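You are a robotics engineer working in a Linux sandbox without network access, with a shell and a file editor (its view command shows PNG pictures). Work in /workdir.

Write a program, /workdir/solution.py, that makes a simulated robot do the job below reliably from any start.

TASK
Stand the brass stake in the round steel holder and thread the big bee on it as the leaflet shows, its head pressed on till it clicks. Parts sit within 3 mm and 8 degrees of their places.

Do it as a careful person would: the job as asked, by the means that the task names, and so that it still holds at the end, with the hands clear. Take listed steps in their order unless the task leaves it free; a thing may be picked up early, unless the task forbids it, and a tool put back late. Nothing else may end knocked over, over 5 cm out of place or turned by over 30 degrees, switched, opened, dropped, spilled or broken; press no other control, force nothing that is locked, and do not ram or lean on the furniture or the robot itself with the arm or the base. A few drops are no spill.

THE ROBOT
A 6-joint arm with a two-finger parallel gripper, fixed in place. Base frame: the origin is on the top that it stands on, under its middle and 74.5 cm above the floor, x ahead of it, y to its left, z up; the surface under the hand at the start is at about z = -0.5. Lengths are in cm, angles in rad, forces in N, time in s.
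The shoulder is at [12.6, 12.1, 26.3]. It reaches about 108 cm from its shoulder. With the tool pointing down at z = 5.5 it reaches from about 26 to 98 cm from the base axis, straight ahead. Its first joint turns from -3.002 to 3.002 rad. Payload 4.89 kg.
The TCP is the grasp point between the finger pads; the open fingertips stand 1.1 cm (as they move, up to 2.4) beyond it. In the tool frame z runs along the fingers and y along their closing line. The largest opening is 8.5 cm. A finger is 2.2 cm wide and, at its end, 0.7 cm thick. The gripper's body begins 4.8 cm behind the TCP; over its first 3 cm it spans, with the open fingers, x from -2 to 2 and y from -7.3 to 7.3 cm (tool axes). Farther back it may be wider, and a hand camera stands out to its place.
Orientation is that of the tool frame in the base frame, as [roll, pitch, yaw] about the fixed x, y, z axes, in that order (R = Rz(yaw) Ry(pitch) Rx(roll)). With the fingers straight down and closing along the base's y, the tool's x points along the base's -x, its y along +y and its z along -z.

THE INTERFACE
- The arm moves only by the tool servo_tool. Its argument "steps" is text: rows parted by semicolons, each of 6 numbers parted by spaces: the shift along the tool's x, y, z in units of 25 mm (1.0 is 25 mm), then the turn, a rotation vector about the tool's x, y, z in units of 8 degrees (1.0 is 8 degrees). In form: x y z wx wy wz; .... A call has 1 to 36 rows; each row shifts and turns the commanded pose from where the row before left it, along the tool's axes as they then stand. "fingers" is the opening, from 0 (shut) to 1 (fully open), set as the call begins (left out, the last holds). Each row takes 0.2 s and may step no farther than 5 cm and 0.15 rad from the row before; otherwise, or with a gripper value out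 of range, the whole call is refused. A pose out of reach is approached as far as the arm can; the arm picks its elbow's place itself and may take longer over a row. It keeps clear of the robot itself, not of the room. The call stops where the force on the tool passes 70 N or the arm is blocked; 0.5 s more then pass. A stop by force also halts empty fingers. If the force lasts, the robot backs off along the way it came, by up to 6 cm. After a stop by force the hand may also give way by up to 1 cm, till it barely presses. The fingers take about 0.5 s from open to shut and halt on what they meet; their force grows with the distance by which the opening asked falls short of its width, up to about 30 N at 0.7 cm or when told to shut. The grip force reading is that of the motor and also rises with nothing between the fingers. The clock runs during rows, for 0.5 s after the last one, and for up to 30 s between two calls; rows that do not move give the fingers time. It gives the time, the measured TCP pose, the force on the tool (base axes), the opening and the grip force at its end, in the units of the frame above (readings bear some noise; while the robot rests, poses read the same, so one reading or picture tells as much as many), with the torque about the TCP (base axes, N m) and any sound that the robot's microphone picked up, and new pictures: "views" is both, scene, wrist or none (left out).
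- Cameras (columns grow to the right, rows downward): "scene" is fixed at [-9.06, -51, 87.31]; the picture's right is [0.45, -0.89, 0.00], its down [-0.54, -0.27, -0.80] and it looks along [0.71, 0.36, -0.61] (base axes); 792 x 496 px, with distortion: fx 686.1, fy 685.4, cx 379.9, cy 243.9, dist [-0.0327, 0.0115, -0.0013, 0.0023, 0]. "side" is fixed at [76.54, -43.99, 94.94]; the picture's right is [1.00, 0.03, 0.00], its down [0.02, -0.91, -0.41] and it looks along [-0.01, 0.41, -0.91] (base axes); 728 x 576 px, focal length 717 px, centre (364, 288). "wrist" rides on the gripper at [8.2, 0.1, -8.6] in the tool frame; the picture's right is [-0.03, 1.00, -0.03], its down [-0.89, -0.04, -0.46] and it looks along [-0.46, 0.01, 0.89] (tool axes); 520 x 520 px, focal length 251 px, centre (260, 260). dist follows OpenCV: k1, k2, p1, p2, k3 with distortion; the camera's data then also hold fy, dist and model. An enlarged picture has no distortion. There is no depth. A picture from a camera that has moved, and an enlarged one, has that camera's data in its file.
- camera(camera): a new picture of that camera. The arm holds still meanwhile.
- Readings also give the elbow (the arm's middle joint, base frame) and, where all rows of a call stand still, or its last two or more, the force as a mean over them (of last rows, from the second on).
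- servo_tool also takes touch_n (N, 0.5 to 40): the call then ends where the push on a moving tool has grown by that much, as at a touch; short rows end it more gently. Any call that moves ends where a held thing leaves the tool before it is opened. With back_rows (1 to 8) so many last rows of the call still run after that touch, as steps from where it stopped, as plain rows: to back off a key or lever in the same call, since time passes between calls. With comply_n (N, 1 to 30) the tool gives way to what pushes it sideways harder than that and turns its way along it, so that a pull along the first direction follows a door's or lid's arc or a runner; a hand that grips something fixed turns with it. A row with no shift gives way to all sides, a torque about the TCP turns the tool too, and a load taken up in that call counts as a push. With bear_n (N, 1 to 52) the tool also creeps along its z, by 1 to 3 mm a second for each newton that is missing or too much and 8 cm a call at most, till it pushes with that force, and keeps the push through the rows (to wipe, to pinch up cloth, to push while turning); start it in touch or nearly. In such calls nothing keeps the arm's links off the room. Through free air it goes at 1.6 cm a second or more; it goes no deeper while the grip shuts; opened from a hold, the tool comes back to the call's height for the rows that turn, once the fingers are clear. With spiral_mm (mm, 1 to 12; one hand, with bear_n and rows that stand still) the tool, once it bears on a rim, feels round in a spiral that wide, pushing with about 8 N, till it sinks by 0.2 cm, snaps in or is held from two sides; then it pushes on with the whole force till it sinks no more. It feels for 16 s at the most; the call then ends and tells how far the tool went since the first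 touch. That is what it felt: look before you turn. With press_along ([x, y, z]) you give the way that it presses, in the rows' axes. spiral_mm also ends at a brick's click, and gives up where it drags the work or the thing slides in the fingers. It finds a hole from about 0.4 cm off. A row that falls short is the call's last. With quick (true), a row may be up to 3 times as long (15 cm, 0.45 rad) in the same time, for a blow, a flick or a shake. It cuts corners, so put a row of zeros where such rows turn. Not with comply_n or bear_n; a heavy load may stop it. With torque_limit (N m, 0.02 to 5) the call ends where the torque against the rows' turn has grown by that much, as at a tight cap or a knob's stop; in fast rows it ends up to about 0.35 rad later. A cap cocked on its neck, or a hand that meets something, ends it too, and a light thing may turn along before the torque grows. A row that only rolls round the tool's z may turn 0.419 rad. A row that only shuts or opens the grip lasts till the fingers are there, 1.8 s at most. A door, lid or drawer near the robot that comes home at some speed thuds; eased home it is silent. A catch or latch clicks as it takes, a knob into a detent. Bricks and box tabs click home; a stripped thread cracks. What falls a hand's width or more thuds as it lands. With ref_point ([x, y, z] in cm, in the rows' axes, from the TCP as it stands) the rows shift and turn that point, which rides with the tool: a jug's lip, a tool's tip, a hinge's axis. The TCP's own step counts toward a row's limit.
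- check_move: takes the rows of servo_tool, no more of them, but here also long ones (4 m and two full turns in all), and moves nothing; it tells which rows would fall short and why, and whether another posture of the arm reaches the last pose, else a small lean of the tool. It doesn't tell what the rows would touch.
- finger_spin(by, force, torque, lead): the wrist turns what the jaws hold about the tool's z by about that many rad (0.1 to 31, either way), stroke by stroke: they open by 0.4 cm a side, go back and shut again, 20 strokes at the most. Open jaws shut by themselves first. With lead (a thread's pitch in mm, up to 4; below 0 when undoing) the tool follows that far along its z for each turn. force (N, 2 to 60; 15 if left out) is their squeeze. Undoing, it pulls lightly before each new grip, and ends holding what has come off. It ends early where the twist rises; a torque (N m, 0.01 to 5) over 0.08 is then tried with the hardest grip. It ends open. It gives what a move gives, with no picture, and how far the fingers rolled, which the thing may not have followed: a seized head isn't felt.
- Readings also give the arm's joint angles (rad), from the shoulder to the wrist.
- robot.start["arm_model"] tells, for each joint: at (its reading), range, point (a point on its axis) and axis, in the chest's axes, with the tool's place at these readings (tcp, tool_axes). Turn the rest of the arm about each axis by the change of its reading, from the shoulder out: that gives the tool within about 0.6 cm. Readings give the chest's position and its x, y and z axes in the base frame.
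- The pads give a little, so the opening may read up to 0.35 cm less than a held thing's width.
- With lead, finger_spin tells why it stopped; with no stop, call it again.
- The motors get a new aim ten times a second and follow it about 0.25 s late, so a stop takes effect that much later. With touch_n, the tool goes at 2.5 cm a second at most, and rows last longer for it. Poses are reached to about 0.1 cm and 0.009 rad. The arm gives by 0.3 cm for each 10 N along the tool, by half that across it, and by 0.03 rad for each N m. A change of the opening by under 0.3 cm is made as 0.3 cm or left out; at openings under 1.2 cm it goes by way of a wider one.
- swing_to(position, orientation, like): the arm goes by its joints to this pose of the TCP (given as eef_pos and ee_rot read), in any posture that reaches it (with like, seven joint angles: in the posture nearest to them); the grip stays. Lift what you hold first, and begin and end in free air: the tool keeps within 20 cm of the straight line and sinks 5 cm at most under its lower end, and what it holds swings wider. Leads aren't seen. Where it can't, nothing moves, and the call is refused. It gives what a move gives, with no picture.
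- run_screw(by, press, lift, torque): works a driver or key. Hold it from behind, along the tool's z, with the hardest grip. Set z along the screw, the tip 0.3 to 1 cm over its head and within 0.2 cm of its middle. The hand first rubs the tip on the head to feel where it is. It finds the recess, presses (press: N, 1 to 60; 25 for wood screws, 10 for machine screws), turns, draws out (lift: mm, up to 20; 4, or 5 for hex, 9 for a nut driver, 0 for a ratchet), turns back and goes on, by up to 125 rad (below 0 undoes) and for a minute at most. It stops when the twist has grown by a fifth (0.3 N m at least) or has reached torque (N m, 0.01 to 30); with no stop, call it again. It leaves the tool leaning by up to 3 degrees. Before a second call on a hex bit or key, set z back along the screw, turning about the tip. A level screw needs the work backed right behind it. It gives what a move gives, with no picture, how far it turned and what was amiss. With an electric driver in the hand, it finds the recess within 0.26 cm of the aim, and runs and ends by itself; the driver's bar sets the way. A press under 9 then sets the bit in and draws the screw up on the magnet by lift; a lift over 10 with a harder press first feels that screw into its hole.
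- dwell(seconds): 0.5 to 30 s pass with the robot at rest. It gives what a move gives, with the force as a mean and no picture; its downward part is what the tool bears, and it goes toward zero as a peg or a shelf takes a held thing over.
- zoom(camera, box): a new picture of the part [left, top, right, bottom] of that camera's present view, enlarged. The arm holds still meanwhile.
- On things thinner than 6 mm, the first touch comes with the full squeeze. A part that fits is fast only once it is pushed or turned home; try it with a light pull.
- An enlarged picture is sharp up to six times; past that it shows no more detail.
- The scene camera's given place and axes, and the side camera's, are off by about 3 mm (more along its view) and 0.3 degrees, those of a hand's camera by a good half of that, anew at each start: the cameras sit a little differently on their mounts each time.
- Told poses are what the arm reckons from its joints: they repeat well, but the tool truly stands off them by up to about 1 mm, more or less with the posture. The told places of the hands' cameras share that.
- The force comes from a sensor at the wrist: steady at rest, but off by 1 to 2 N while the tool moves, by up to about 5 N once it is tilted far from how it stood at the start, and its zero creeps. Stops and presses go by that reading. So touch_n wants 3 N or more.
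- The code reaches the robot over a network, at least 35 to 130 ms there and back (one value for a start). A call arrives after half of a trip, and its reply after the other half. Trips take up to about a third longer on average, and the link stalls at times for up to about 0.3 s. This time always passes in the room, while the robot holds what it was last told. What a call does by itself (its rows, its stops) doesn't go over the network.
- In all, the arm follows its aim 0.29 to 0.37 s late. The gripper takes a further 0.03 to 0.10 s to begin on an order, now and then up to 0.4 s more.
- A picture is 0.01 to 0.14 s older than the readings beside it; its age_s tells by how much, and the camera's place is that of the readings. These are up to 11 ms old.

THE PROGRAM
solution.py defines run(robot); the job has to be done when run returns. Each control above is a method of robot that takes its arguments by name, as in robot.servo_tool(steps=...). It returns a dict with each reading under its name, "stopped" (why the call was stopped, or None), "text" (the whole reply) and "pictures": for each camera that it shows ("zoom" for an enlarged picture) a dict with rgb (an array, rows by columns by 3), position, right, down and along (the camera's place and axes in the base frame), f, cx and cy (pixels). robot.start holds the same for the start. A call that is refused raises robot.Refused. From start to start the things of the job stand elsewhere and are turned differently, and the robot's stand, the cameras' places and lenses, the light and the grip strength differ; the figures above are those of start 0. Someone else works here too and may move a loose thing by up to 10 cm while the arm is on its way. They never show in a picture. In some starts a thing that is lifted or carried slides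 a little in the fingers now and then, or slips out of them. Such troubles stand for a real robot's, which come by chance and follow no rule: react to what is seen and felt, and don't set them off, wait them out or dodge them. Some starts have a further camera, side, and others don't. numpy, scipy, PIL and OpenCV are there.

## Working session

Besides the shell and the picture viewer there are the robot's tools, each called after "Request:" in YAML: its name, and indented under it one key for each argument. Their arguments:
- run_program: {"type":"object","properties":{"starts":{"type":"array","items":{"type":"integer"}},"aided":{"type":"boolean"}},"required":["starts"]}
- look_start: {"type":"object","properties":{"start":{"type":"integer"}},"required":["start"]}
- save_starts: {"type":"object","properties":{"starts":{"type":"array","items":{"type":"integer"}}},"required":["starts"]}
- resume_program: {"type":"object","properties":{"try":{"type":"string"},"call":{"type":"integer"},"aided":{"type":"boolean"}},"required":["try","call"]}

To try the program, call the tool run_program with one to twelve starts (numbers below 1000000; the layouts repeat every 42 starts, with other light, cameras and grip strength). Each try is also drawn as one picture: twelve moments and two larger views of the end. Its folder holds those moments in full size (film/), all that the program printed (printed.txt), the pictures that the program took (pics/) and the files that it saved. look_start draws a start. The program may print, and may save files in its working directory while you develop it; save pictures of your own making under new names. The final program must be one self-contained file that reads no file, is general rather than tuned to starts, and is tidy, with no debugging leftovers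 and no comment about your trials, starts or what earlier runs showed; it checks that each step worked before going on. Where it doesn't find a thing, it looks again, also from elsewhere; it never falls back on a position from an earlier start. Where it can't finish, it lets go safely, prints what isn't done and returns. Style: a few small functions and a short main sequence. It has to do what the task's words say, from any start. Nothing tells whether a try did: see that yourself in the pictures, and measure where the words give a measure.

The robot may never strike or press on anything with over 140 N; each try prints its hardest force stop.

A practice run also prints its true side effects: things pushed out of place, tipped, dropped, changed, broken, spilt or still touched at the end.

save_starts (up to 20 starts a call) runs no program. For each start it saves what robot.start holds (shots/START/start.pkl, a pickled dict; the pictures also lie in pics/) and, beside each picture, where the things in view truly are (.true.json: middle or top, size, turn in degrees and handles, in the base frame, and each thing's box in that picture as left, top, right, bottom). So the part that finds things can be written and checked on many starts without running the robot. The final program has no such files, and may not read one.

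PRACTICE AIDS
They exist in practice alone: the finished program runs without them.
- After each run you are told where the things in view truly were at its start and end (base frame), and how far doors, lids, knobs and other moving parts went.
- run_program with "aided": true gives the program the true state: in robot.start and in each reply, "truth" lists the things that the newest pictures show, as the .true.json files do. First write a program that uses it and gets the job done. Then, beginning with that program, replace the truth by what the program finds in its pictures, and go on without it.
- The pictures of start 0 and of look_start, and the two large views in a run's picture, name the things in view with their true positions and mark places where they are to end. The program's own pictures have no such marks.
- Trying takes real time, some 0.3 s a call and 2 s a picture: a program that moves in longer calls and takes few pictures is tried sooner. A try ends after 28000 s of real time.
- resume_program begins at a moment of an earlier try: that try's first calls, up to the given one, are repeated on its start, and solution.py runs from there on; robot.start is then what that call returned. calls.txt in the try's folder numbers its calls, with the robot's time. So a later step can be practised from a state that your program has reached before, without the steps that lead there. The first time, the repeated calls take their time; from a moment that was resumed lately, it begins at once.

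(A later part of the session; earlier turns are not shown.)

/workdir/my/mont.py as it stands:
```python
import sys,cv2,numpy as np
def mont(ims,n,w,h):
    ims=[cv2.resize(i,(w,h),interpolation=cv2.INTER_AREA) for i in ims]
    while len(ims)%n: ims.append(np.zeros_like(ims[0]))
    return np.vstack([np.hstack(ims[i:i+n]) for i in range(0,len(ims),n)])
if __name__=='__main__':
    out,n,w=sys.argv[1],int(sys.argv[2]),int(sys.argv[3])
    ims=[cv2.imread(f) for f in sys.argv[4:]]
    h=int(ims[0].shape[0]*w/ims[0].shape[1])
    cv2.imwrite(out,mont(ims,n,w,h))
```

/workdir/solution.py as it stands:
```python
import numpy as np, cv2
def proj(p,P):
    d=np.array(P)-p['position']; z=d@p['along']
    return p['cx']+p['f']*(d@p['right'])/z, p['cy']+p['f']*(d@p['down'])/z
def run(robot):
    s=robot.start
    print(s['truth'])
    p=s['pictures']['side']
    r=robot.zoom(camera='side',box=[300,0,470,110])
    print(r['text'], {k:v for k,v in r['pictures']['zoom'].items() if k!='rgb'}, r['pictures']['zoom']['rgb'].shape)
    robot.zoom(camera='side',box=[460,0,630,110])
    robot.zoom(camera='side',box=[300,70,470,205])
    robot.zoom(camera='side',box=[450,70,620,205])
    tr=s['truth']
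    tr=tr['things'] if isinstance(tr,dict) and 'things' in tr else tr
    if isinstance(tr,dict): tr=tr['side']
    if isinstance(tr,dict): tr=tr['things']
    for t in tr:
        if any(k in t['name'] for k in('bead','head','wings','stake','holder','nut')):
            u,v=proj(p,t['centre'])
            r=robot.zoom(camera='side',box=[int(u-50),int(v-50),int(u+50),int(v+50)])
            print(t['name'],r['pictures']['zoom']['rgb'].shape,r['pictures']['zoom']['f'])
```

```bash
cd /workdir; cat > my/base.py <<'E'
import numpy as np, cv2, pickle
from scipy.spatial.transform import Rotation as Rot
np.set_printoptions(precision=3,suppress=True,linewidth=200)
UP=np.array([0,0,1.])
def tool_axes(az,lean=0.):
    # az: direction of the camera side; lean>0: camera side up
    x=np.array([np.cos(az),np.sin(az),0]); z=-UP; y=np.cross(z,x)
    return np.column_stack([x,y,z])@Rot.from_rotvec([0,lean,0]).as_matrix()
def proj(p,P):
    d=np.array(P)-p['position']; z=d@p['along']
    return np.stack([p['cx']+p['f']*(d@p['right'])/z, p['cy']+p['f']*(d@p['down'])/z],-1)
class Arm:
    def __init__(s,robot):
        s.robot=robot; s.take(robot.start); s.log=[]
        p=robot.start['pictures'].get('wrist') if robot.start.get('pictures') else None
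        if p is None: p=robot.camera(camera='wrist')['pictures']['wrist']
        s.cam={k:s.R.T@p[k] for k in('right','down','along')}; s.cam['position']=s.R.T@(p['position']-s.pos)
        s.cam.update({k:p[k] for k in('f','cx','cy')})
    def take(s,r):
        s.r=r; s.pos=np.array(r['eef_pos']); s.R=Rot.from_euler('xyz',r['ee_rot']).as_matrix(); return r
    def move(s,pos,R=None,step=4.,turn=.14,still=0,**kw):
        R=s.R if R is None else R
        d=np.array(pos)-s.pos; w=Rot.from_matrix(s.R.T@R).as_rotvec()
        n=int(max(1,np.ceil(np.linalg.norm(d)/step),np.ceil(np.linalg.norm(w)/turn)));n=min(n,36-still)
        rows=[np.r_[(s.R@Rot.from_rotvec(w*i/n).as_matrix()).T@d/n/2.5,w/n/np.radians(8)] for i in range(n)]+[np.zeros(6)]*still
        r=s.take(s.robot.servo_tool(steps=';'.join(' '.join('%.5f'%v for v in row) for row in rows),**kw))
        print('move t=%.1f'%r['clock'],s.pos,'err',s.pos-pos,Rot.from_matrix(s.R@R.T).as_rotvec(),'F',r['wrist_force'],'w',r['grip_width'],r['grasp_force'],r['stopped'],r.get('sound',''))
        return r
    def grip(s,w,n=2):
        r=s.take(s.robot.servo_tool(steps=';'.join(['0 0 0 0 0 0']*n),fingers=w/8.5))
        print('grip t=%.1f'%r['clock'],s.pos,'F',r['wrist_force'],'w',r['grip_width'],r['grasp_force'],r['stopped'],r.get('sound',''))
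        return r
    def look(s,P,half,tag=''):
        q=s.R.T@(np.array(P)-s.pos); u,v=proj(s.cam,q); h=max(44,half*s.cam['f']/((q-s.cam['position'])@s.cam['along']))
        h=min(h,259);u=np.clip(u,h,520-h);v=np.clip(v,h,520-h)
        r=s.robot.zoom(camera='wrist',box=[int(u-h),int(v-h),int(u+h),int(v+h)]); p=r['pictures']['zoom']
        s.log.append(dict(tag=tag,pic=p,pos=s.pos,R=s.R,P=np.array(P),truth=r.get('truth'),w=s.r['grip_width']));return p
    def save(s): pickle.dump(s.log,open('log.pkl','wb'))
E
cat my/base.py > solution.py; cat >> solution.py <<'E'
def run(robot):
    a=Arm(robot); T=robot.start['truth']
    R=tool_axes(np.pi)
    a.move([66,-2,30],R); print(a.r['text']); print(a.r.keys())
    for i in range(2): a.grip(8.5)
    for i in range(3): a.move([66,-2,30],R)
    a.move([66.03,-2,30],R);a.move([66.06,-2,30],R);a.move([66.06,-1.95,30],R)
    r=robot.camera(camera='wrist'); print(r['text'],r.keys())
    a.grip(0); robot.camera(camera='wrist'); a.look(a.pos+a.R@[0,0,2],2,'shut'); a.grip(8.5)
    for t in T:
        if any(k in t['name'] for k in('bead','head','wings','holder')):
            c=np.array(t['centre'])
            for az,lean,back in ((np.pi+.5,0,3),(np.pi+1.2,-.55,5)):
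                if 'wings' in t['name']: az,lean=(np.pi,-.25) if lean==0 else (np.pi+.9,-.55)
                R=tool_axes(az,lean)
                P=c+[0,0,5.5]+back*np.array([np.cos(az),np.sin(az),0])
                if lean>-.5:
                    a.move([a.pos[0],a.pos[1],24]); a.move([P[0],P[1],24],R)
                a.move(P,R,still=2)
                a.look(c,max(t['size'])*.7,t['name'])
    a.save()
E
```

```text
(no output)
```

Request:
run_program:
  starts: [0]
  aided: true

```text
start 0: the program ran to its end; ended at 86 s after 62 calls; force stops 0; side effects: none; picture: runs/005_start0/film.png
truly, at the start (base frame, cm): round steel holder middle [75.7, 5.4, 1.2], turned -69.0 degrees; brass stake middle [89.5, 6.4, 8.1], turned -31.0 degrees; tapered tail bead middle [57.9, 14.6, 0.5], turned 52.0 degrees; flat bead middle [62.8, 6.7, 0.1], turned 123.0 degrees; flat bead middle [83.9, -11.0, 0.1], turned 144.0 degrees; flat bead middle [57.8, -8.6, 0.1], turned 143.0 degrees; pair of large wings middle [98.0, -3.2, 0.2], turned -11.0 degrees; barrel bead middle [60.8, -2.8, 0.3], turned 103.0 degrees; bee head middle [83.1, -5.0, 0.7], turned -157.0 degrees; guide plate middle [42.3, -9.4, 0.2], turned -15.0 degrees; thumb nut middle [57.1, 1.3, 0.2], turned 98.0 degrees; cutter die middle [43.2, 1.4, 2.0], turned -30.0 degrees; thumb nut middle [55.5, 8.5, 0.2], turned 97.0 degrees; can strip middle [41.4, 13.0, 0.8], turned -15.0 degrees; strip rest middle [41.4, 13.0, 0.1], turned -15.0 degrees; round punch middle [23.7, -3.2, 2.5], turned -2.0 degrees
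truly, at the end (base frame, cm): round steel holder middle [75.7, 5.4, 1.2], turned -69.0 degrees; brass stake middle [89.5, 6.4, 8.1], turned -31.0 degrees; tapered tail bead middle [57.9, 14.6, 0.5], turned 52.0 degrees; flat bead middle [62.8, 6.7, 0.1], turned 123.0 degrees; flat bead middle [83.9, -11.0, 0.1], turned 144.0 degrees; flat bead middle [57.8, -8.6, 0.1], turned 143.0 degrees; pair of large wings middle [98.0, -3.2, 0.2], turned -11.0 degrees; barrel bead middle [60.8, -2.8, 0.3], turned 103.0 degrees; bee head middle [83.1, -5.0, 0.7], turned -157.0 degrees; wooden stake rest middle [89.2, 6.2, 1.0], turned -5.0 degrees; thumb nut middle [57.1, 1.3, 0.2], turned 98.0 degrees; thumb nut middle [55.5, 8.5, 0.2], turned 97.0 degrees; bee leaflet middle [87.6, 23.3, 12.8], turned -3.0 degrees; guide plate middle [42.3, -9.4, 0.2], turned -15.0 degrees; cutter die middle [43.2, 1.4, 2.0], turned -30.0 degrees
 -1.2] w 8.51 0.1 None 
move t=39.6 [61.06  1.96  5.61] err [ 0.072 -0.08   0.01 ] [0.    0.    0.001] F [0.1, 0.2, -1.0] w 8.51 0.0 None 
move t=41.5 [61.07  1.99 24.06] err [0.01 0.03 0.06] [-0.002  0.001  0.   ] F [-0.4, 0.5, -1.0] w 8.51 0.2 None 
move t=43.8 [ 81.29 -12.39  23.95] err [ 0.023  0.048 -0.05 ] [0.001 0.006 0.005] F [-0.8, 0.4, -0.3] w 8.51 0.0 None 
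move t=46.0 [ 81.38 -12.47   5.59] err [ 0.113 -0.032 -0.01 ] [-0.003 -0.005 -0.002] F [-0.8, 0.0, -0.3] w 8.51 0.0 None 
move t=48.7 [ 82.08 -15.67   5.61] err [-0.008 -0.01   0.01 ] [-0.002 -0.002 -0.006] F [0.7, 1.0, -1.1] w 8.51 0.0 None 
move t=50.6 [ 82.09 -15.69  23.96] err [ 0.01 -0.02 -0.04] [0.005 0.001 0.007] F [-0.2, 0.7, -1.9] w 8.51 0.1 None 
move t=52.8 [55.16 -9.99 24.12] err [-0.007  0.048  0.12 ] [-0.004 -0.004 -0.002] F [-0.2, -0.4, -0.3] w 8.51 0.0 None 
move t=54.9 [ 55.04 -10.02   5.54] err [-0.127  0.018 -0.06 ] [-0.001  0.003 -0.   ] F [-0.8, -0.2, 0.0] w 8.51 0.1 None 
move t=57.6 [ 56.09 -13.32   5.61] err [ 0.102 -0.06   0.01 ] [0.003 0.    0.005] F [-0.2, 0.8, -0.6] w 8.51 0.2 None 
move t=59.5 [ 56.04 -13.26  23.99] err [-0.05  0.06 -0.01] [-0.001 -0.    -0.003] F [0.4, 0.3, -1.2] w 8.51 0.1 None 
move t=62.5 [95.1  -3.28 23.94] err [ 0.1  -0.08 -0.06] [ 0.003  0.006 -0.003] F [0.7, 0.3, 0.2] w 8.51 0.1 None 
move t=64.7 [95.07 -3.23  5.66] err [ 0.07 -0.03 -0.04] [-0.003  0.    -0.001] F [-0.5, -0.5, -0.4] w 8.51 0.1 None 
move t=67.4 [94.92 -7.15  5.73] err [ 0.028 -0.033  0.03 ] [ 0.002 -0.003  0.002] F [0.6, 0.7, -1.0] w 8.51 0.1 None 
move t=69.3 [94.85 -7.11 24.  ] err [-0.07  0.04  0.  ] [-0.001 -0.001 -0.003] F [0.2, 1.5, -1.6] w 8.51 0.1 None 
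move t=72.1 [58.12 -4.36 23.98] err [-0.047 -0.122 -0.02 ] [ 0.003 -0.004  0.003] F [-0.4, 0.3, -0.6] w 8.51 0.0 None 
move t=74.2 [58.11 -4.33  5.8 ] err [-0.057 -0.092  0.   ] [-0.006  0.003  0.003] F [-0.2, 0.2, -0.5] w 8.51 0.0 None 
move t=77.0 [58.99 -7.53  5.81] err [ 0.002 -0.07   0.01 ] [ 0.006  0.001 -0.005] F [0.3, 1.0, -1.3] w 8.51 0.2 None 
move t=78.9 [58.96 -7.39 23.99] err [-0.03  0.14 -0.01] [-0.002  0.001 -0.   ] F [-0.1, 1.1, -1.6] w 8.51 0.0 None 
move t=81.0 [80.53 -6.33 23.98] err [ 0.063  0.108 -0.02 ] [-0.001  0.004  0.002] F [-0.7, 0.3, -0.6] w 8.51 0.0 None 
move t=83.2 [80.57 -6.43  6.24] err [0.103 0.008 0.04 ] [ 0.004 -0.004  0.003] F [-1.0, -0.1, -0.2] w 8.51 0.0 None 
move t=86.2 [81.26 -9.67  6.19] err [-0.028 -0.01  -0.01 ] [-0.001 -0.003 -0.004] F [-0.9, 1.0, -1.1] w 8.51 0.0 None
```

```bash
cd /workdir; head -48 runs/005_start0/printed.txt | cut -c1-330; ls runs/005_start0; python3 my/mont.py my/a.png 5 390 runs/005_start0/pics/*zoom.png $(ls runs/005_start0/pics/*wrist.png | tail -2)
```

```text
move t=1.7 [66.   -1.95 29.98] err [ 0.    0.05 -0.02] [0.001 0.    0.002] F [-0.2, -0.1, -0.9] w 8.51 0.1 None 
clock: 1.7
eef_pos: [66.0, -1.95, 29.98]
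ee_rot: [3.141, 0.0, -3.14]
wrist_force: [-0.2, -0.1, -0.9]
moment: [0.0, -0.04, -0.02]
grip_width: 8.51
grasp_force: 0.1
joint angles: [-0.257, 0.276, 0.0, 1.634, 1.908, 1.573, -0.258]
elbow: [17.39, -2.32, 67.2]
joints allow a turn about the tool's z of: [3.316, -2.793]
chest position: [0.01, -0.01, 26.31]
chest axes: [[1.0, 0.0001, 0.0], [-0.0001, 1.0, 0.0], [0.0, 0.0, 1.0]]
dict_keys(['stopped', 'text', 'clock', 'eef_pos', 'ee_rot', 'wrist_force', 'moment', 'grip_width', 'grasp_force', 'joint angles', 'elbow', "joints allow a turn about the tool's z of", 'chest position', 'chest axes', 'truth', 'pictures'])
grip t=2.9 [65.98 -1.99 30.  ] F [-0.3, -0.1, -0.8] w 8.51 0.1 None 
grip t=4.0 [65.98 -1.99 29.99] F [-0.2, -0.1, -0.9] w 8.51 0.0 None 
move t=5.0 [65.98 -1.99 29.99] err [-0.02  0.01 -0.01] [0.001 0.    0.001] F [-0.2, 0.1, -1.0] w 8.51 0.0 None 
move t=6.0 [65.98 -1.99 29.99] err [-0.02  0.01 -0.01] [0.001 0.    0.002] F [-0.4, -0.3, -1.0] w 8.51 0.0 None 
move t=6.9 [66.05 -2.05 29.99] err [ 0.05 -0.05 -0.01] [0.001 0.    0.001] F [-0.7, 0.3, -1.0] w 8.51 0.1 None 
move t=7.9 [65.99 -1.96 30.08] err [-0.04  0.04  0.08] [ 0.001 -0.002  0.001] F [-0.7, 0.5, -1.1] w 8.51 0.1 None 
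move t=8.9 [66.14 -2.01 29.98] err [ 0.08 -0.01 -0.02] [0.001 0.    0.001] F [-1.2, 0.0, -1.1] w 8.51 0.1 None 
move t=9.8 [66.03 -1.99 30.04] err [-0.03 -0.04  0.04] [ 0.001 -0.002 -0.009] F [0.1, -0.2, -0.7] w 8.51 0.0 None 
taken dict_keys(['stopped', 'text', 'taken', 'truth', 'pictures'])
grip t=11.9 [66.03 -1.99 30.02] F [-0.2, 0.4, -0.7] w 0.0 21.5 None 
grip t=14.0 [66.03 -1.99 30.02] F [-0.3, 0.2, -0.6] w 8.51 0.1 None 
move t=15.2 [66.05 -2.   23.98] err [ 0.02 -0.01 -0.02] [0. 0. 0.] F [-0.6, 0.0, -0.5] w 8.51 0.0 None 
move t=16.7 [73.02  4.01 23.94] err [-0.047  0.048 -0.06 ] [-0.007  0.004  0.005] F [-0.7, -0.1, -1.4] w 8.51 0.0 None 
move t=18.9 [73.09  3.99  6.68] err [ 0.023  0.028 -0.02 ] [-0.    -0.003  0.003] F [-0.7, 0.0, -0.3] w 8.51 0.1 None 
move t=21.6 [73.94  0.7   6.68] err [ 0.052 -0.04  -0.02 ] [ 0.004 -0.003 -0.003] F [-0.5, 0.6, -0.9] w 8.51 0.1 None 
move t=23.5 [73.95  0.83 24.06] err [0.01 0.13 0.06] [-0.002 -0.001 -0.001] F [-0.3, 1.1, -1.5] w 8.51 0.0 None 
move t=25.7 [55.19 13.08 24.01] err [-0.077 -0.082  0.01 ] [-0.002  0.005  0.003] F [0.0, -0.2, -0.1] w 8.51 0.0 None 
move t=27.8 [55.32 13.23  6.03] err [0.053 0.068 0.03 ] [ 0.003  0.002 -0.004] F [-1.0, -0.2, -0.9] w 8.51 0.2 None 
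move t=30.6 [56.08  9.98  6.01] err [-0.008  0.04   0.01 ] [-0.002 -0.004 -0.002] F [-0.3, 1.2, -0.9] w 8.51 0.0 None 
move t=32.5 [56.1   9.93 24.07] err [ 0.02 -0.05  0.07] [0.    0.    0.008] F [0.3, 1.2, -1.7] w 8.51 0.1 None 
move t=34.8 [60.21  5.26 23.98] err [ 0.043 -0.002 -0.02 ] [ 0.002  0.004 -0.002] F [-0.3, 0.8, -0.8] w 8.51 0.0 None 
move t=36.9 [60.11  5.24  5.51] err [-0.057 -0.022 -0.09 ] [-0.    -0.003 -0.001] F [-0.6, 0.1, -1.2] w 8.51 0.1 None 
move t=39.6 [61.06  1.96  5.61] err [ 0.072 -0.08   0.01 ] [0.    0.    0.001] F [0.1, 0.2, -1.0] w 8.51 0.0 None 
move t=41.5 [61.07  1.99 24.06] err [0.01 0.03 0.06] [-0.002  0.001  0.   ] F [-0.4, 0.5, -1.0] w 8.51 0.2 None 
move t=43.8 [ 81.29 -12.39  23.95] err [ 0.023  0.048 -0.05 ] [0.001 0.006 0.005] F [-0.8, 0.4, -0.3] w 8.51 0.0 None 
move t=46.0 [ 81.38 -12.47   5.59] err [ 0.113 -0.032 -0.01 ] [-0.003 -0.005 -0.002] F [-0.8, 0.0, -0.3] w 8.51 0.0 None 
move t=48.7 [ 82.08 -15.67   5.61] err [-0.008 -0.01   0.01 ] [-0.002 -0.002 -0.006] F [0.7, 1.0, -1.1] w 8.51 0.0 None 
move t=50.6 [ 82.09 -15.69  23.96] err [ 0.01 -0.02 -0.04] [0.005 0.001 0.007] F [-0.2, 0.7, -1.9] w 8.51 0.1 None 
move t=52.8 [55.16 -9.99 24.12] err [-0.007  0.048  0.12 ] [-0.004 -0.004 -0.002] F [-0.2, -0.4, -0.3] w 8.51 0.0 None 
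move t=54.9 [ 55.04 -10.02   5.54] err [-0.127  0.018 -0.06 ] [-0.001  0.003 -0.   ] F [-0.8, -0.2, 0.0] w 8.51 0.1 None 
move t=57.6 [ 56.09 -13.32   5.61] err [ 0.102 -0.06   0.01 ] [0.003 0.    0.005] F [-0.2, 0.8, -0.6] w 8.51 0.2 None 
move t=59.5 [ 56.04 -13.26  23.99] err [-0.05  0.06 -0.01] [-0.001 -0.    -0.003] F [0.4, 0.3, -1.2] w 8.51 0.1 None 
move t=62.5 [95.1  -3.28 23.94] err [ 0.1  -0.08 -0.06] [ 0.003  0.006 -0.003] F [0.7, 0.3, 0.2] w 8.51 0.1 None 
move t=64.7 [95.07 -3.23  5.66] err [ 0.07 -0.03 -0.04] [-0.003  0.    -0.001] F [-0.5, -0.5, -0.4] w 8.51 0.1 None 
calls.txt
film
film.png
log.pkl
pics
printed.txt
solution.py
```

View /workdir/my/a.png

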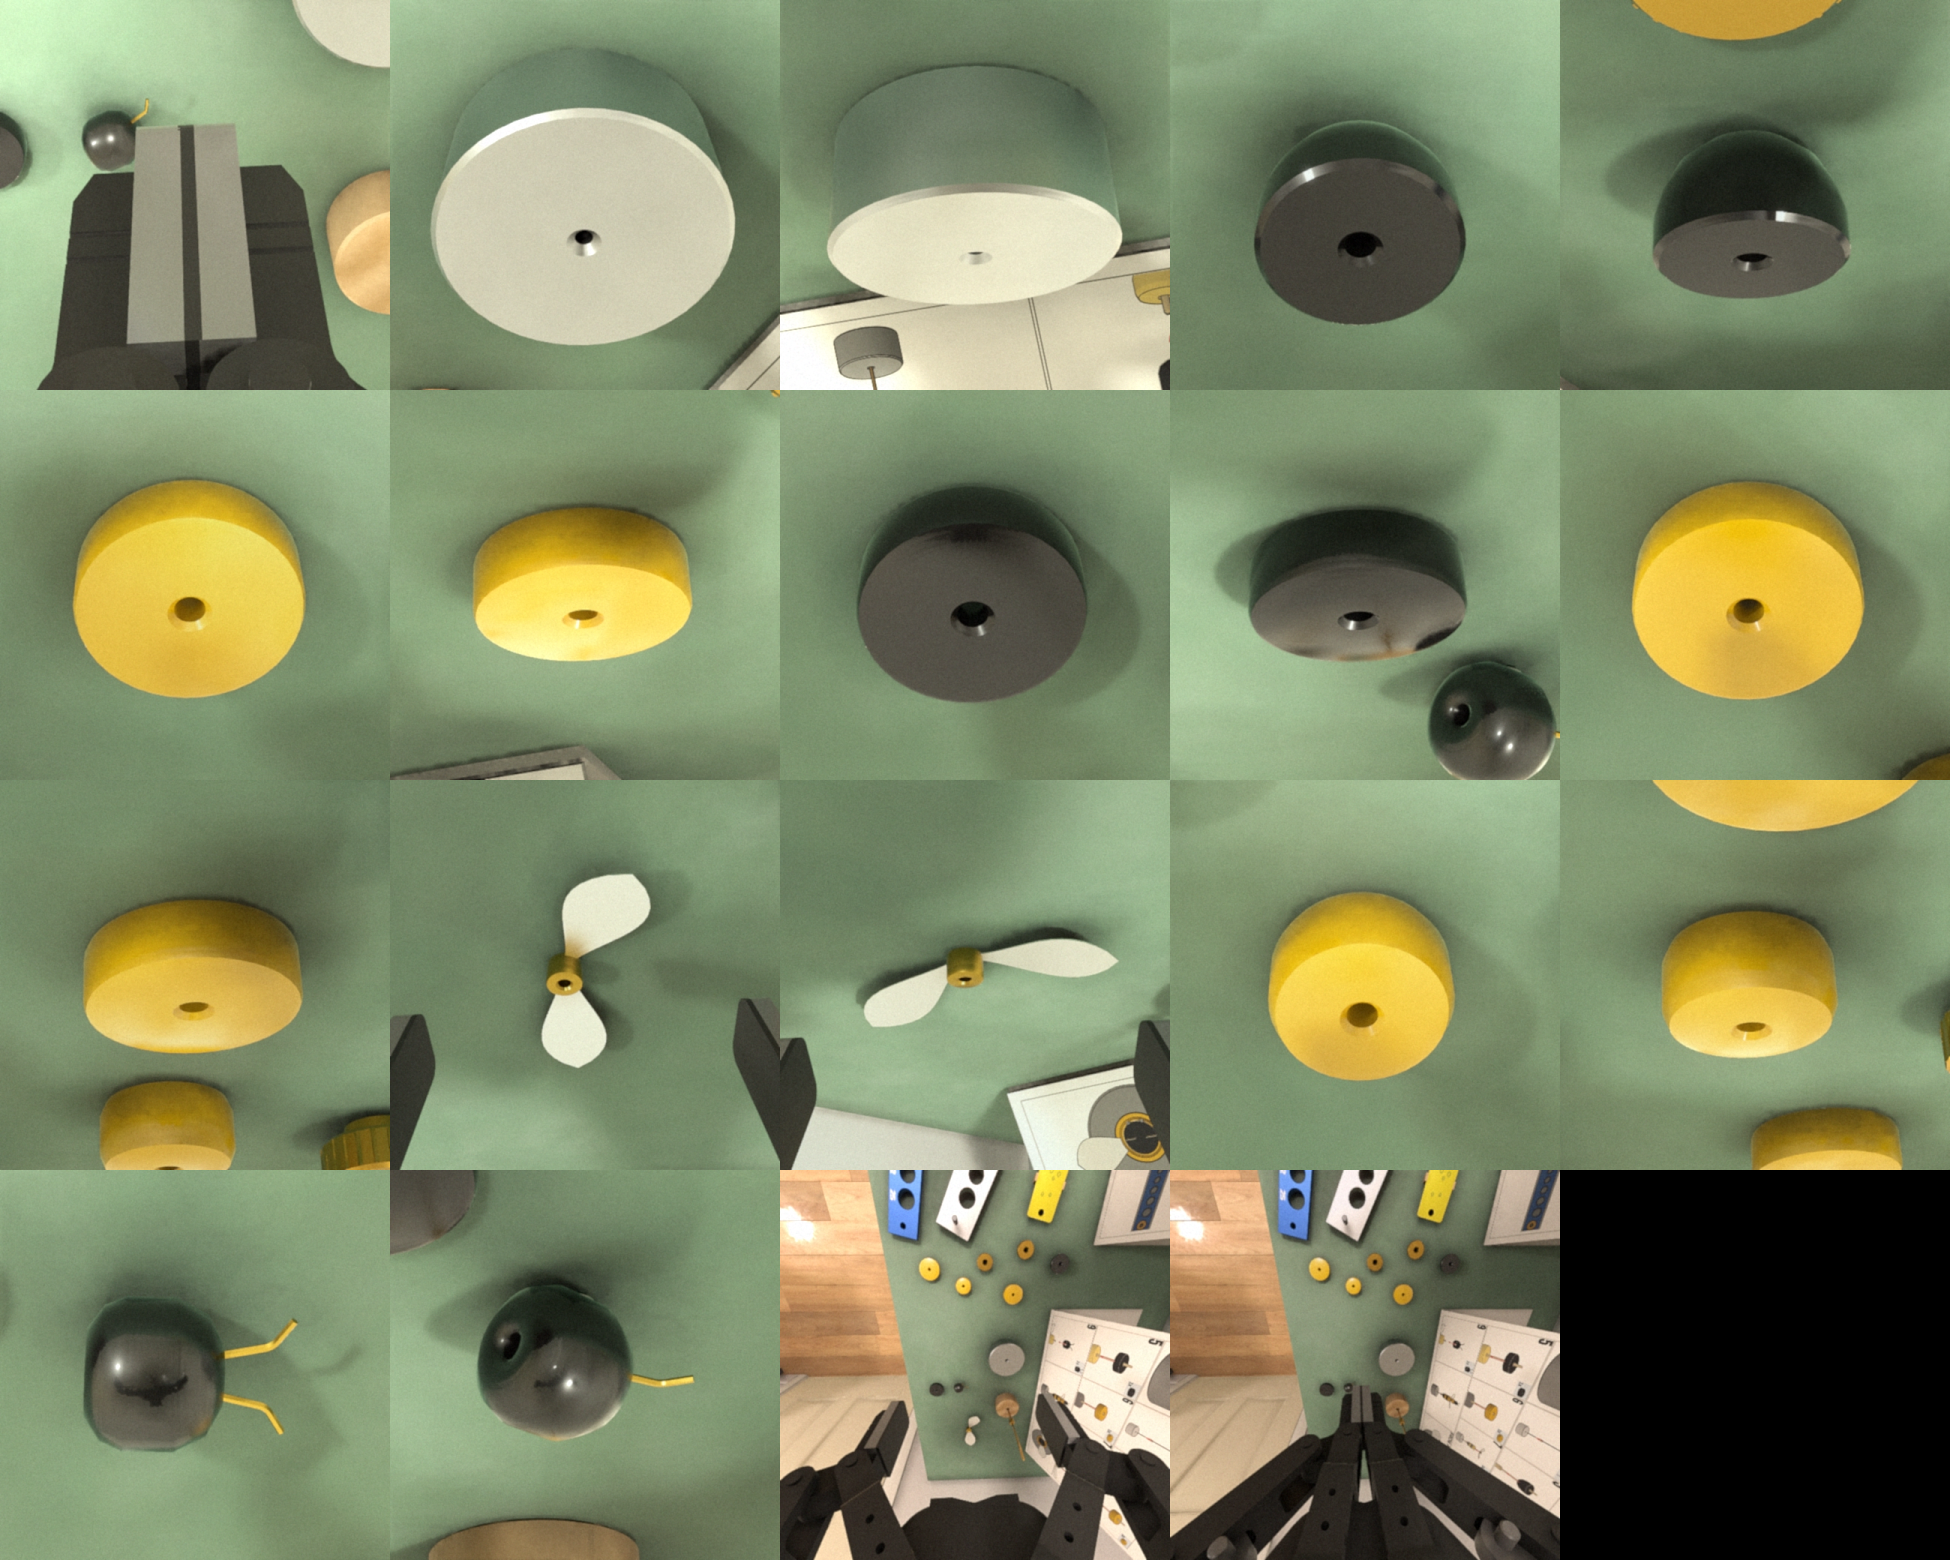

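```bash
cd /workdir; cat my/base.py > solution.py; cat >> solution.py <<'E'
def get(T,n): return [t for t in T if n in t['name']]
def show(robot,a,names,P=None,half=60):
    p=robot.start['pictures']['side']; u,v=proj(p,a.pos-[0,0,4] if P is None else P)
    r=robot.zoom(camera='side',box=[int(u-half),int(v-half),int(u+half),int(v+half)])
    T=robot.camera(camera='wrist')['truth']
    for n in names:
        for t in get(T,n): print('   ',t['name'],t['centre'],t['yaw'],t['tilt'],t['foot_top_z'])
    return T
def run(robot):
    a=Arm(robot); T=robot.start['truth']
    R=tool_axes(np.pi)
    a.move([70,-6,24],R); a.grip(0,3); a.move([70,-6,3.2],R); a.move([70,-6,1.2],R,step=.1,touch_n=4); print(a.r['text']);a.grip(0,3); a.move([70,-6,3.2],R)
    for w in (3.6,6):
        a.grip(w,3);a.move([70,-6,2.4],R); a.move([70,-6,1.0],R,step=.05,touch_n=4);a.grip(w,3); a.move([70,-6,3.2],R)
    a.move([70,-6,24],R)
    S=np.array(get(T,'brass')[0]['centre']); H=np.array(get(T,'holder')[0]['centre'])
    R2=tool_axes(np.pi+.7,-.8); a.move(S+[-4,-3.4,14],R2,fingers=1.); a.move(S+[-4,-3.4,2],R2,still=2)
    for dz in (-4,-1.5,7.5): a.look(S+[0,0,dz],2,'stake')
    a.look(S,9,'stake')
    a.move(S+[-4,-3.4,14],R2)
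    R=tool_axes(np.pi+.5)
    tip=np.array([89.8,6.6,16.1])
    for dy in (-2.5,2.5):
        a.move(tip+[0,0,4]+dy*R[:,1],R,still=2); a.look(tip,2,'tip'); a.look(S,7,'stake')
    a.move(tip+[0,0,4],R,fingers=.3); a.move(tip+[0,0,-1.5],R,step=1); a.grip(0,4)
    show(robot,a,['brass'])
    a.move(a.pos+[0,0,5],R,step=.5); show(robot,a,['brass','rest'])
    a.move([H[0],H[1],a.pos[2]],R,step=2,still=2); T1=show(robot,a,['brass'])
    a.look(a.pos-[0,0,14.5],2,'foot');a.look(a.pos-[0,0,7],5,'held')
    c=np.array(get(T1,'brass')[0]['centre']); foot=a.pos+(c-a.pos)*14.5/6.5
    a.move(a.pos+np.r_[(H-foot)[:2],3.2-foot[2]],R,step=1,still=2);a.look(a.pos-[0,0,14.5],2,'foot')
    a.move(a.pos-[0,0,3.8],R,step=.15,touch_n=5); print(a.r['text']);show(robot,a,['brass','holder'])
    a.grip(2.5,3);a.move(a.pos+[0,0,6],R,step=1); show(robot,a,['brass','holder'])
    a.save()
E
```

```text
(no output)
```

Request:
run_program:
  starts: [0]
  aided: true

```text
start 0: the program ran to its end; ended at 65 s after 52 calls; force stops 0; side effects: none; picture: runs/006_start0/film.png
truly, at the start (base frame, cm): round steel holder middle [75.7, 5.4, 1.2], turned -69.0 degrees; brass stake middle [89.5, 6.4, 8.1], turned -31.0 degrees; tapered tail bead middle [57.9, 14.6, 0.5], turned 52.0 degrees; flat bead middle [62.8, 6.7, 0.1], turned 123.0 degrees; flat bead middle [83.9, -11.0, 0.1], turned 144.0 degrees; flat bead middle [57.8, -8.6, 0.1], turned 143.0 degrees; pair of large wings middle [98.0, -3.2, 0.2], turned -11.0 degrees; barrel bead middle [60.8, -2.8, 0.3], turned 103.0 degrees; bee head middle [83.1, -5.0, 0.7], turned -157.0 degrees; guide plate middle [42.3, -9.4, 0.2], turned -15.0 degrees; thumb nut middle [57.1, 1.3, 0.2], turned 98.0 degrees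; cutter die middle [43.2, 1.4, 2.0], turned -30.0 degrees; thumb nut middle [55.5, 8.5, 0.2], turned 97.0 degrees; can strip middle [41.4, 13.0, 0.8], turned -15.0 degrees; strip rest middle [41.4, 13.0, 0.1], turned -15.0 degrees; round punch middle [23.7, -3.2, 2.5], turned -2.0 degrees
truly, at the end (base frame, cm): round steel holder middle [75.7, 5.4, 1.2], turned -69.0 degrees; brass stake middle [75.6, 5.3, 8.1], turned -34.0 degrees; tapered tail bead middle [57.9, 14.6, 0.5], turned 52.0 degrees; flat bead middle [62.8, 6.7, 0.1], turned 123.0 degrees; flat bead middle [83.9, -11.0, 0.1], turned 144.0 degrees; flat bead middle [57.8, -8.6, 0.1], turned 143.0 degrees; pair of large wings middle [98.0, -3.2, 0.2], turned -11.0 degrees; barrel bead middle [60.8, -2.8, 0.3], turned 103.0 degrees; bee head middle [83.1, -5.0, 0.7], turned -157.0 degrees; wooden stake rest middle [89.2, 6.2, 1.0], turned -5.0 degrees; bee leaflet middle [87.6, 23.3, 12.8], turned -3.0 degrees; thumb nut middle [57.1, 1.3, 0.2], turned 98.0 degrees; thumb nut middle [55.5, 8.5, 0.2], turned 97.0 degrees; cutter die middle [43.2, 1.4, 2.0], turned -30.0 degrees; can strip middle [41.4, 13.0, 0.8], turned -15.0 degrees; strip rest middle [41.4, 13.0, 0.1], turned -15.0 degrees
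] F [1.4, 0.7, -0.9] w 8.47 0.1 None 
move t=38.7 [85.52  3.03 22.14] err [0.02 0.03 0.04] [ 0.002  0.004 -0.001] F [0.4, 0.7, -1.3] w 8.47 0.0 None 
move t=41.0 [90.98  4.38 20.11] err [-0.019 -0.026  0.01 ] [-0.003 -0.006 -0.   ] F [-0.9, 0.3, -0.5] w 8.47 0.1 None 
move t=42.9 [88.64  8.79 20.12] err [ 0.039 -0.004  0.02 ] [-0.     0.006 -0.002] F [-0.6, -0.1, -0.8] w 8.47 0.0 None 
move t=44.1 [89.76  6.61 20.09] err [-0.04  0.01 -0.01] [ 0.004 -0.     0.005] F [-0.7, 0.2, -1.1] w 2.53 0.1 None 
move t=46.1 [89.75  6.57 14.56] err [-0.05 -0.03 -0.04] [-0.004  0.    -0.002] F [-1.0, 0.1, -0.5] w 2.53 0.0 None 
grip t=47.9 [89.76  6.57 14.6 ] F [-1.1, -0.2, 0.4] w 0.4 25.3 None 
    brass stake [89.5, 6.4, 8.1] -31.0 3 [0.1, 16.2]
move t=51.1 [89.74  6.56 19.53] err [-0.02 -0.01 -0.07] [-0.002  0.001 -0.002] F [-1.0, -0.1, -0.9] w 0.4 26.0 None 
    brass stake [89.5, 6.4, 13.1] -31.0 3 [5.0, 21.1]
    wooden stake rest [89.2, 6.2, 1.0] -5.0 0 [-0.5, 2.5]
move t=54.2 [75.75  5.33 19.49] err [ 0.05 -0.07 -0.04] [-0.003 -0.002  0.006] F [-0.3, 0.3, -0.9] w 0.4 26.3 None 
    brass stake [75.5, 5.1, 13.0] -30.0 3 [5.0, 21.1]
move t=56.4 [76.24  5.97 17.69] err [-0.018  0.057  0.012] [ 0.006  0.001 -0.002] F [-0.3, -0.1, -0.9] w 0.4 26.1 None 
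move t=61.0 [76.23  5.87 15.36] err [-0.01 -0.1   1.47] [-0.003 -0.004 -0.002] F [-0.4, -0.3, 0.4] w 0.4 25.7 stopped in row 19: the force on the tool changed by as much as was asked; the commanded pose now lies on the row's line, as far along as the tool got 
clock: 61.0
eef_pos: [76.23, 5.87, 15.36]
ee_rot: [-3.137, 0.002, -2.644]
wrist_force: [-0.4, -0.3, 0.4]
moment: [-0.14, -0.13, 0.0]
grip_width: 0.4
grasp_force: 25.7
joint angles: [-0.106, 0.651, 0.0, 1.471, 2.128, 1.574, -0.604]
elbow: [31.69, -2.0, 60.1]
joints allow a turn about the tool's z of: [3.665, -2.443]
chest position: [0.01, -0.01, 26.31]
chest axes: [[1.0, 0.0, 0.0], [0.0, 1.0, 0.0], [0.0, 0.0, 1.0]]
stopped in row 19: the force on the tool changed by as much as was asked; the commanded pose now lies on the row's line, as far along as the tool got
    brass stake [76.0, 5.6, 8.9] -31.0 3 [0.9, 17.0]
    round steel holder [75.7, 5.4, 1.2] -69.0 0 [-0.5, 2.9]
grip t=62.8 [76.23  5.88 15.34] F [-0.8, 0.4, -0.1] w 2.49 0.0 None 
move t=64.8 [76.31  5.92 21.38] err [0.08 0.04 0.04] [-0.004 -0.004  0.007] F [-1.1, -0.7, -1.3] w 2.49 0.1 None 
    brass stake [75.6, 5.3, 8.1] -34.0 1 [0.1, 16.1]
    round steel holder [75.7, 5.4, 1.2] -69.0 0 [-0.5, 2.9]
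```

```bash
cd /workdir; grep -E "^(move|grip) " runs/006_start0/printed.txt | head -17 | cut -c1-170; python3 my/mont.py my/a.png 6 320 runs/006_start0/pics/*zoom.png
```

```text
move t=1.8 [70.01 -5.94 24.02] err [0.01 0.06 0.02] [-0.001  0.003 -0.   ] F [-0.3, -0.1, -0.6] w 8.51 0.0 None 
grip t=3.7 [70.   -5.96 24.02] F [-0.5, -0.2, -0.7] w 0.0 22.0 None 
move t=5.7 [70.02 -6.08  3.23] err [ 0.02 -0.08  0.03] [-0.001  0.    -0.001] F [-1.0, 0.1, -0.3] w 0.0 21.3 None 
move t=9.6 [70.   -6.1   1.92] err [ 0.   -0.1   0.72] [-0.001  0.    -0.001] F [-0.7, 0.0, -0.1] w 0.0 21.9 stopped in row 16: the force on the tool changed by as much a
grip t=11.0 [70.   -6.1   1.92] F [-0.6, 0.1, -0.5] w 0.0 21.6 None 
move t=11.9 [70.01 -5.94  3.19] err [ 0.01  0.06 -0.01] [-0.001  0.    -0.001] F [-1.2, -0.7, -1.2] w 0.0 21.9 None 
grip t=13.5 [70.01 -5.94  3.19] F [-0.9, -0.5, -1.2] w 3.59 0.0 None 
move t=14.5 [70.06 -6.03  2.36] err [ 0.06 -0.03 -0.04] [-0.001  0.    -0.001] F [-0.5, -0.4, -0.9] w 3.59 0.1 None 
move t=18.0 [70.04 -6.01  1.84] err [ 0.04 -0.01  0.84] [-0.001  0.    -0.001] F [-1.6, -0.3, -0.3] w 3.59 0.1 stopped in row 14: the force on the tool changed by as much
grip t=19.3 [70.04 -6.01  1.84] F [-1.0, -0.2, -0.4] w 3.59 0.1 None 
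move t=20.3 [70.02 -6.01  3.19] err [ 0.02 -0.01 -0.01] [-0.001 -0.002 -0.001] F [-0.8, 0.5, -1.3] w 3.59 0.1 None 
grip t=21.9 [69.95 -6.07  3.19] F [-0.7, 0.2, -0.8] w 6.0 0.1 None 
move t=22.8 [70.   -5.92  2.44] err [0.   0.08 0.04] [-0.001  0.    -0.001] F [-0.6, -0.1, -0.5] w 6.0 0.1 None 
move t=27.9 [70.02 -5.94  1.44] err [0.02 0.06 0.44] [-0.001  0.    -0.001] F [-0.7, 0.3, -0.4] w 6.0 0.0 stopped in row 22: the force on the tool changed by as much as w
grip t=29.3 [70.02 -5.94  1.44] F [-0.6, 0.0, -0.4] w 6.0 0.0 None 
move t=30.3 [70.01 -6.03  3.15] err [ 0.01 -0.03 -0.05] [-0.001 -0.002 -0.001] F [-0.8, 0.4, -0.4] w 6.0 0.0 None 
move t=32.2 [69.98 -6.02 24.06] err [-0.02 -0.02  0.06] [-0.001 -0.002 -0.001] F [-0.5, 0.9, -0.9] w 6.0 0.1 None 
```

View /workdir/my/a.png

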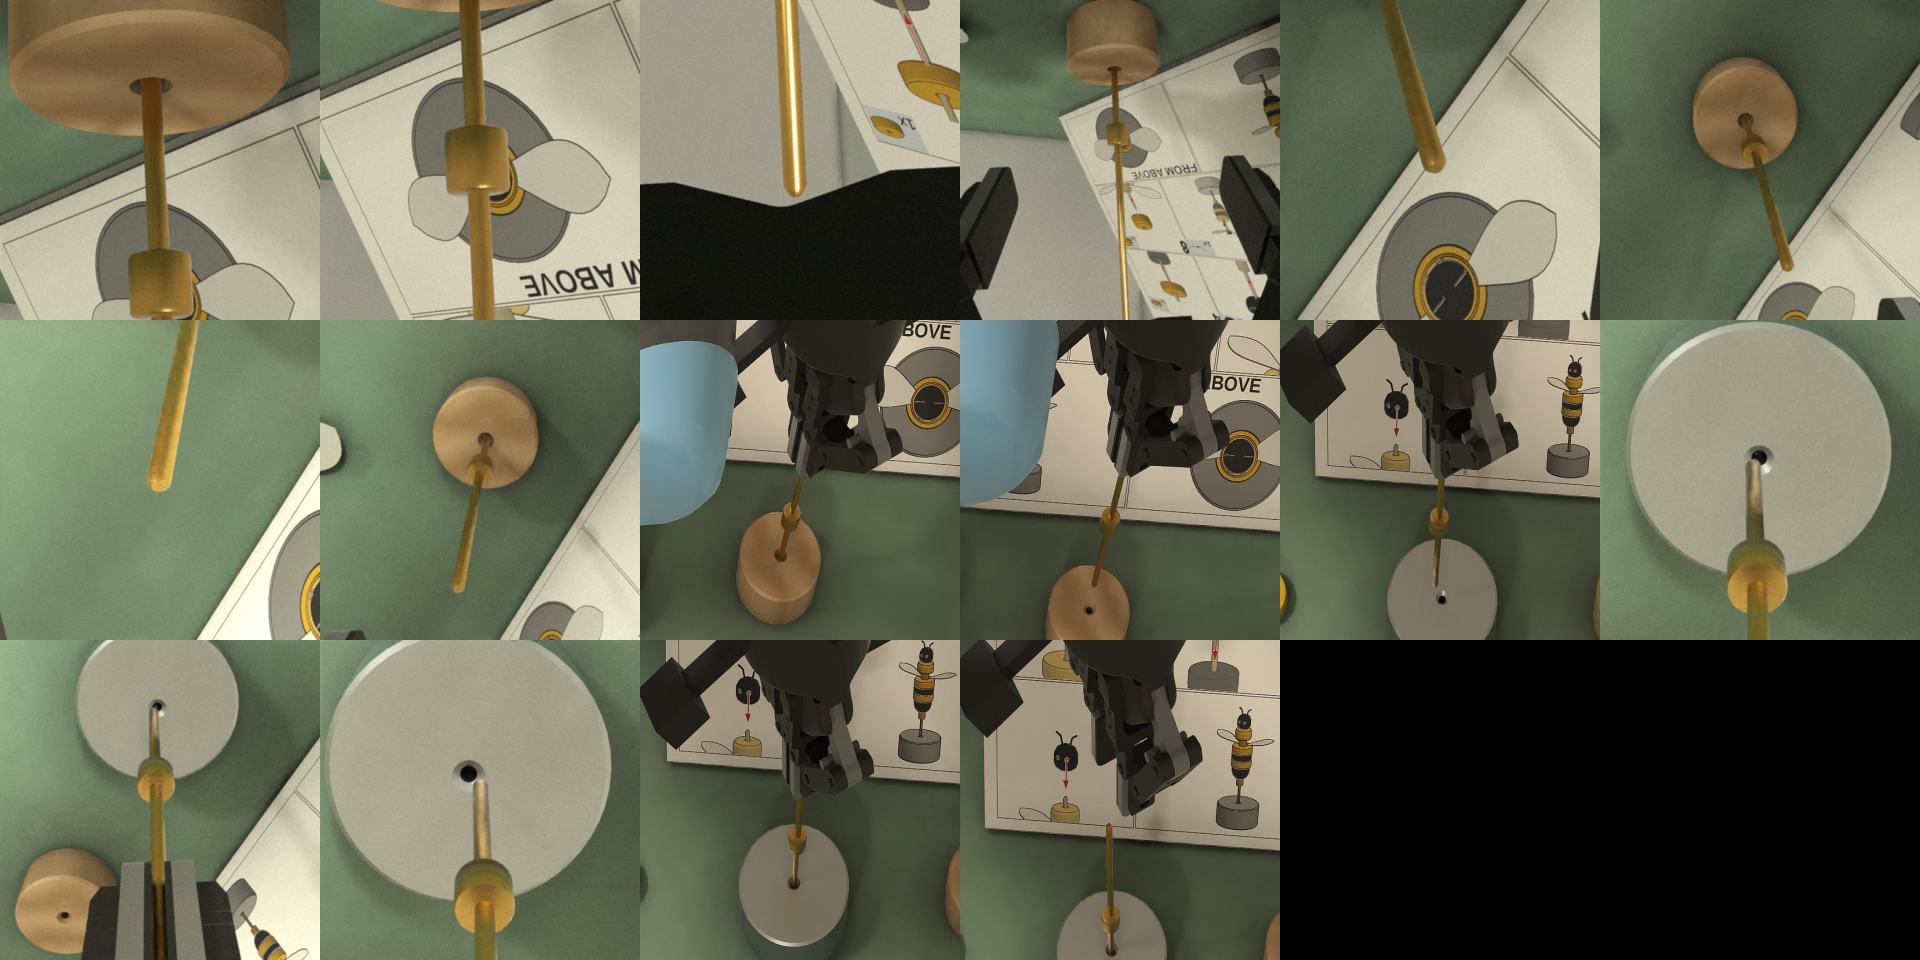

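```bash
cd /workdir; tail -4 runs/006_start0/calls.txt; cat my/base.py > solution.py; cat >> solution.py <<'E'
import io,contextlib
def get(T,n): return [t for t in T if n in t['name']]
def show(robot,a,names):
    T=robot.camera(camera='side')['truth']
    for n in names:
        for t in get(T,n): print('   ',t['name'],t['centre'],t['yaw'],t['tilt'],t['foot_top_z'])
    return T
def Q(f,*x,**k):
    with contextlib.redirect_stdout(io.StringIO()): return f(*x,**k)
def run(robot):
    a=Arm(robot); H=np.array([75.7,5.4,1.2])
    parts=[('tail',[57.9,14.6,.5],2.0,3.2,np.pi+.5,0),('flat',[62.8,6.7,.05],1.1,3.6,np.pi+.5,0),('flat',[83.9,-11,.05],1.1,3.6,np.pi+1.2,0),('flat',[57.8,-8.6,.05],1.1,3.6,np.pi+.8,0),('wings',[97.85,-4.0,0],1.0,1.3,np.pi-.19,-.25),('barrel',[60.8,-2.8,.3],1.6,2.9,np.pi-.5,0)]
    seat=7.3
    for n,c,h,d,az,lean in parts:
        c=np.array(c); R=tool_axes(az,lean); g=np.array([0,0,2.35+.15-h/2+(.3 if lean else 0)])
        P=c-R@g
        Q(a.move,[P[0],P[1],24],R,fingers=(d+1.4)/8.5); Q(a.move,P+[0,0,3],R,still=2); a.look(c,2.5,'pre_'+n)
        Q(a.move,P,R,step=.4,touch_n=5); a.grip(0,3); Q(a.move,P+[0,0,22],R)
        R=tool_axes(np.pi+.5 if n!='wings' else -np.pi/2,lean)
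        if n=='wings': R=tool_axes(np.pi*1.5,lean)
        T=Q(show,robot,a,[]); s=np.array(get(T,'brass')[0]['centre']) if get(T,'brass') else np.array([75.7,5.4,8.1]); tip=np.r_[(H+(s-H)*2)[:2],16.1]
        hov=tip+[0,0,h/2+.5]-R@g
        Q(a.move,hov+[0,0,4],R); Q(a.move,hov+[0,0,1]-2.5*R[:,0],R,still=2); a.look(tip,2.5,'tip_'+n)
        Q(a.move,hov,R,still=2); a.look(a.pos+R@g,2.5,'held_'+n)
        a.move(hov-[0,0,2],R,step=.1,touch_n=4)
        low=max(seat+h/2+.2,16.1-5.5)
        a.move(np.r_[tip[:2],low]-R@g,R,step=.4,touch_n=5)
        Q(a.grip,d+1.4,3); Q(a.move,hov+[0,0,2],R,step=2,still=2); a.look(np.r_[tip[:2],seat+h],3 if n!='wings' else 7,'after_'+n); Q(a.move,np.r_[hov[:2]-[12,0],25],R);show(robot,a,['brass',n]); seat+=h
    a.save()
E
```

```text
49 62.8 s servo_tool
50 64.8 s servo_tool
51 64.9 s zoom
52 65.0 s camera
```

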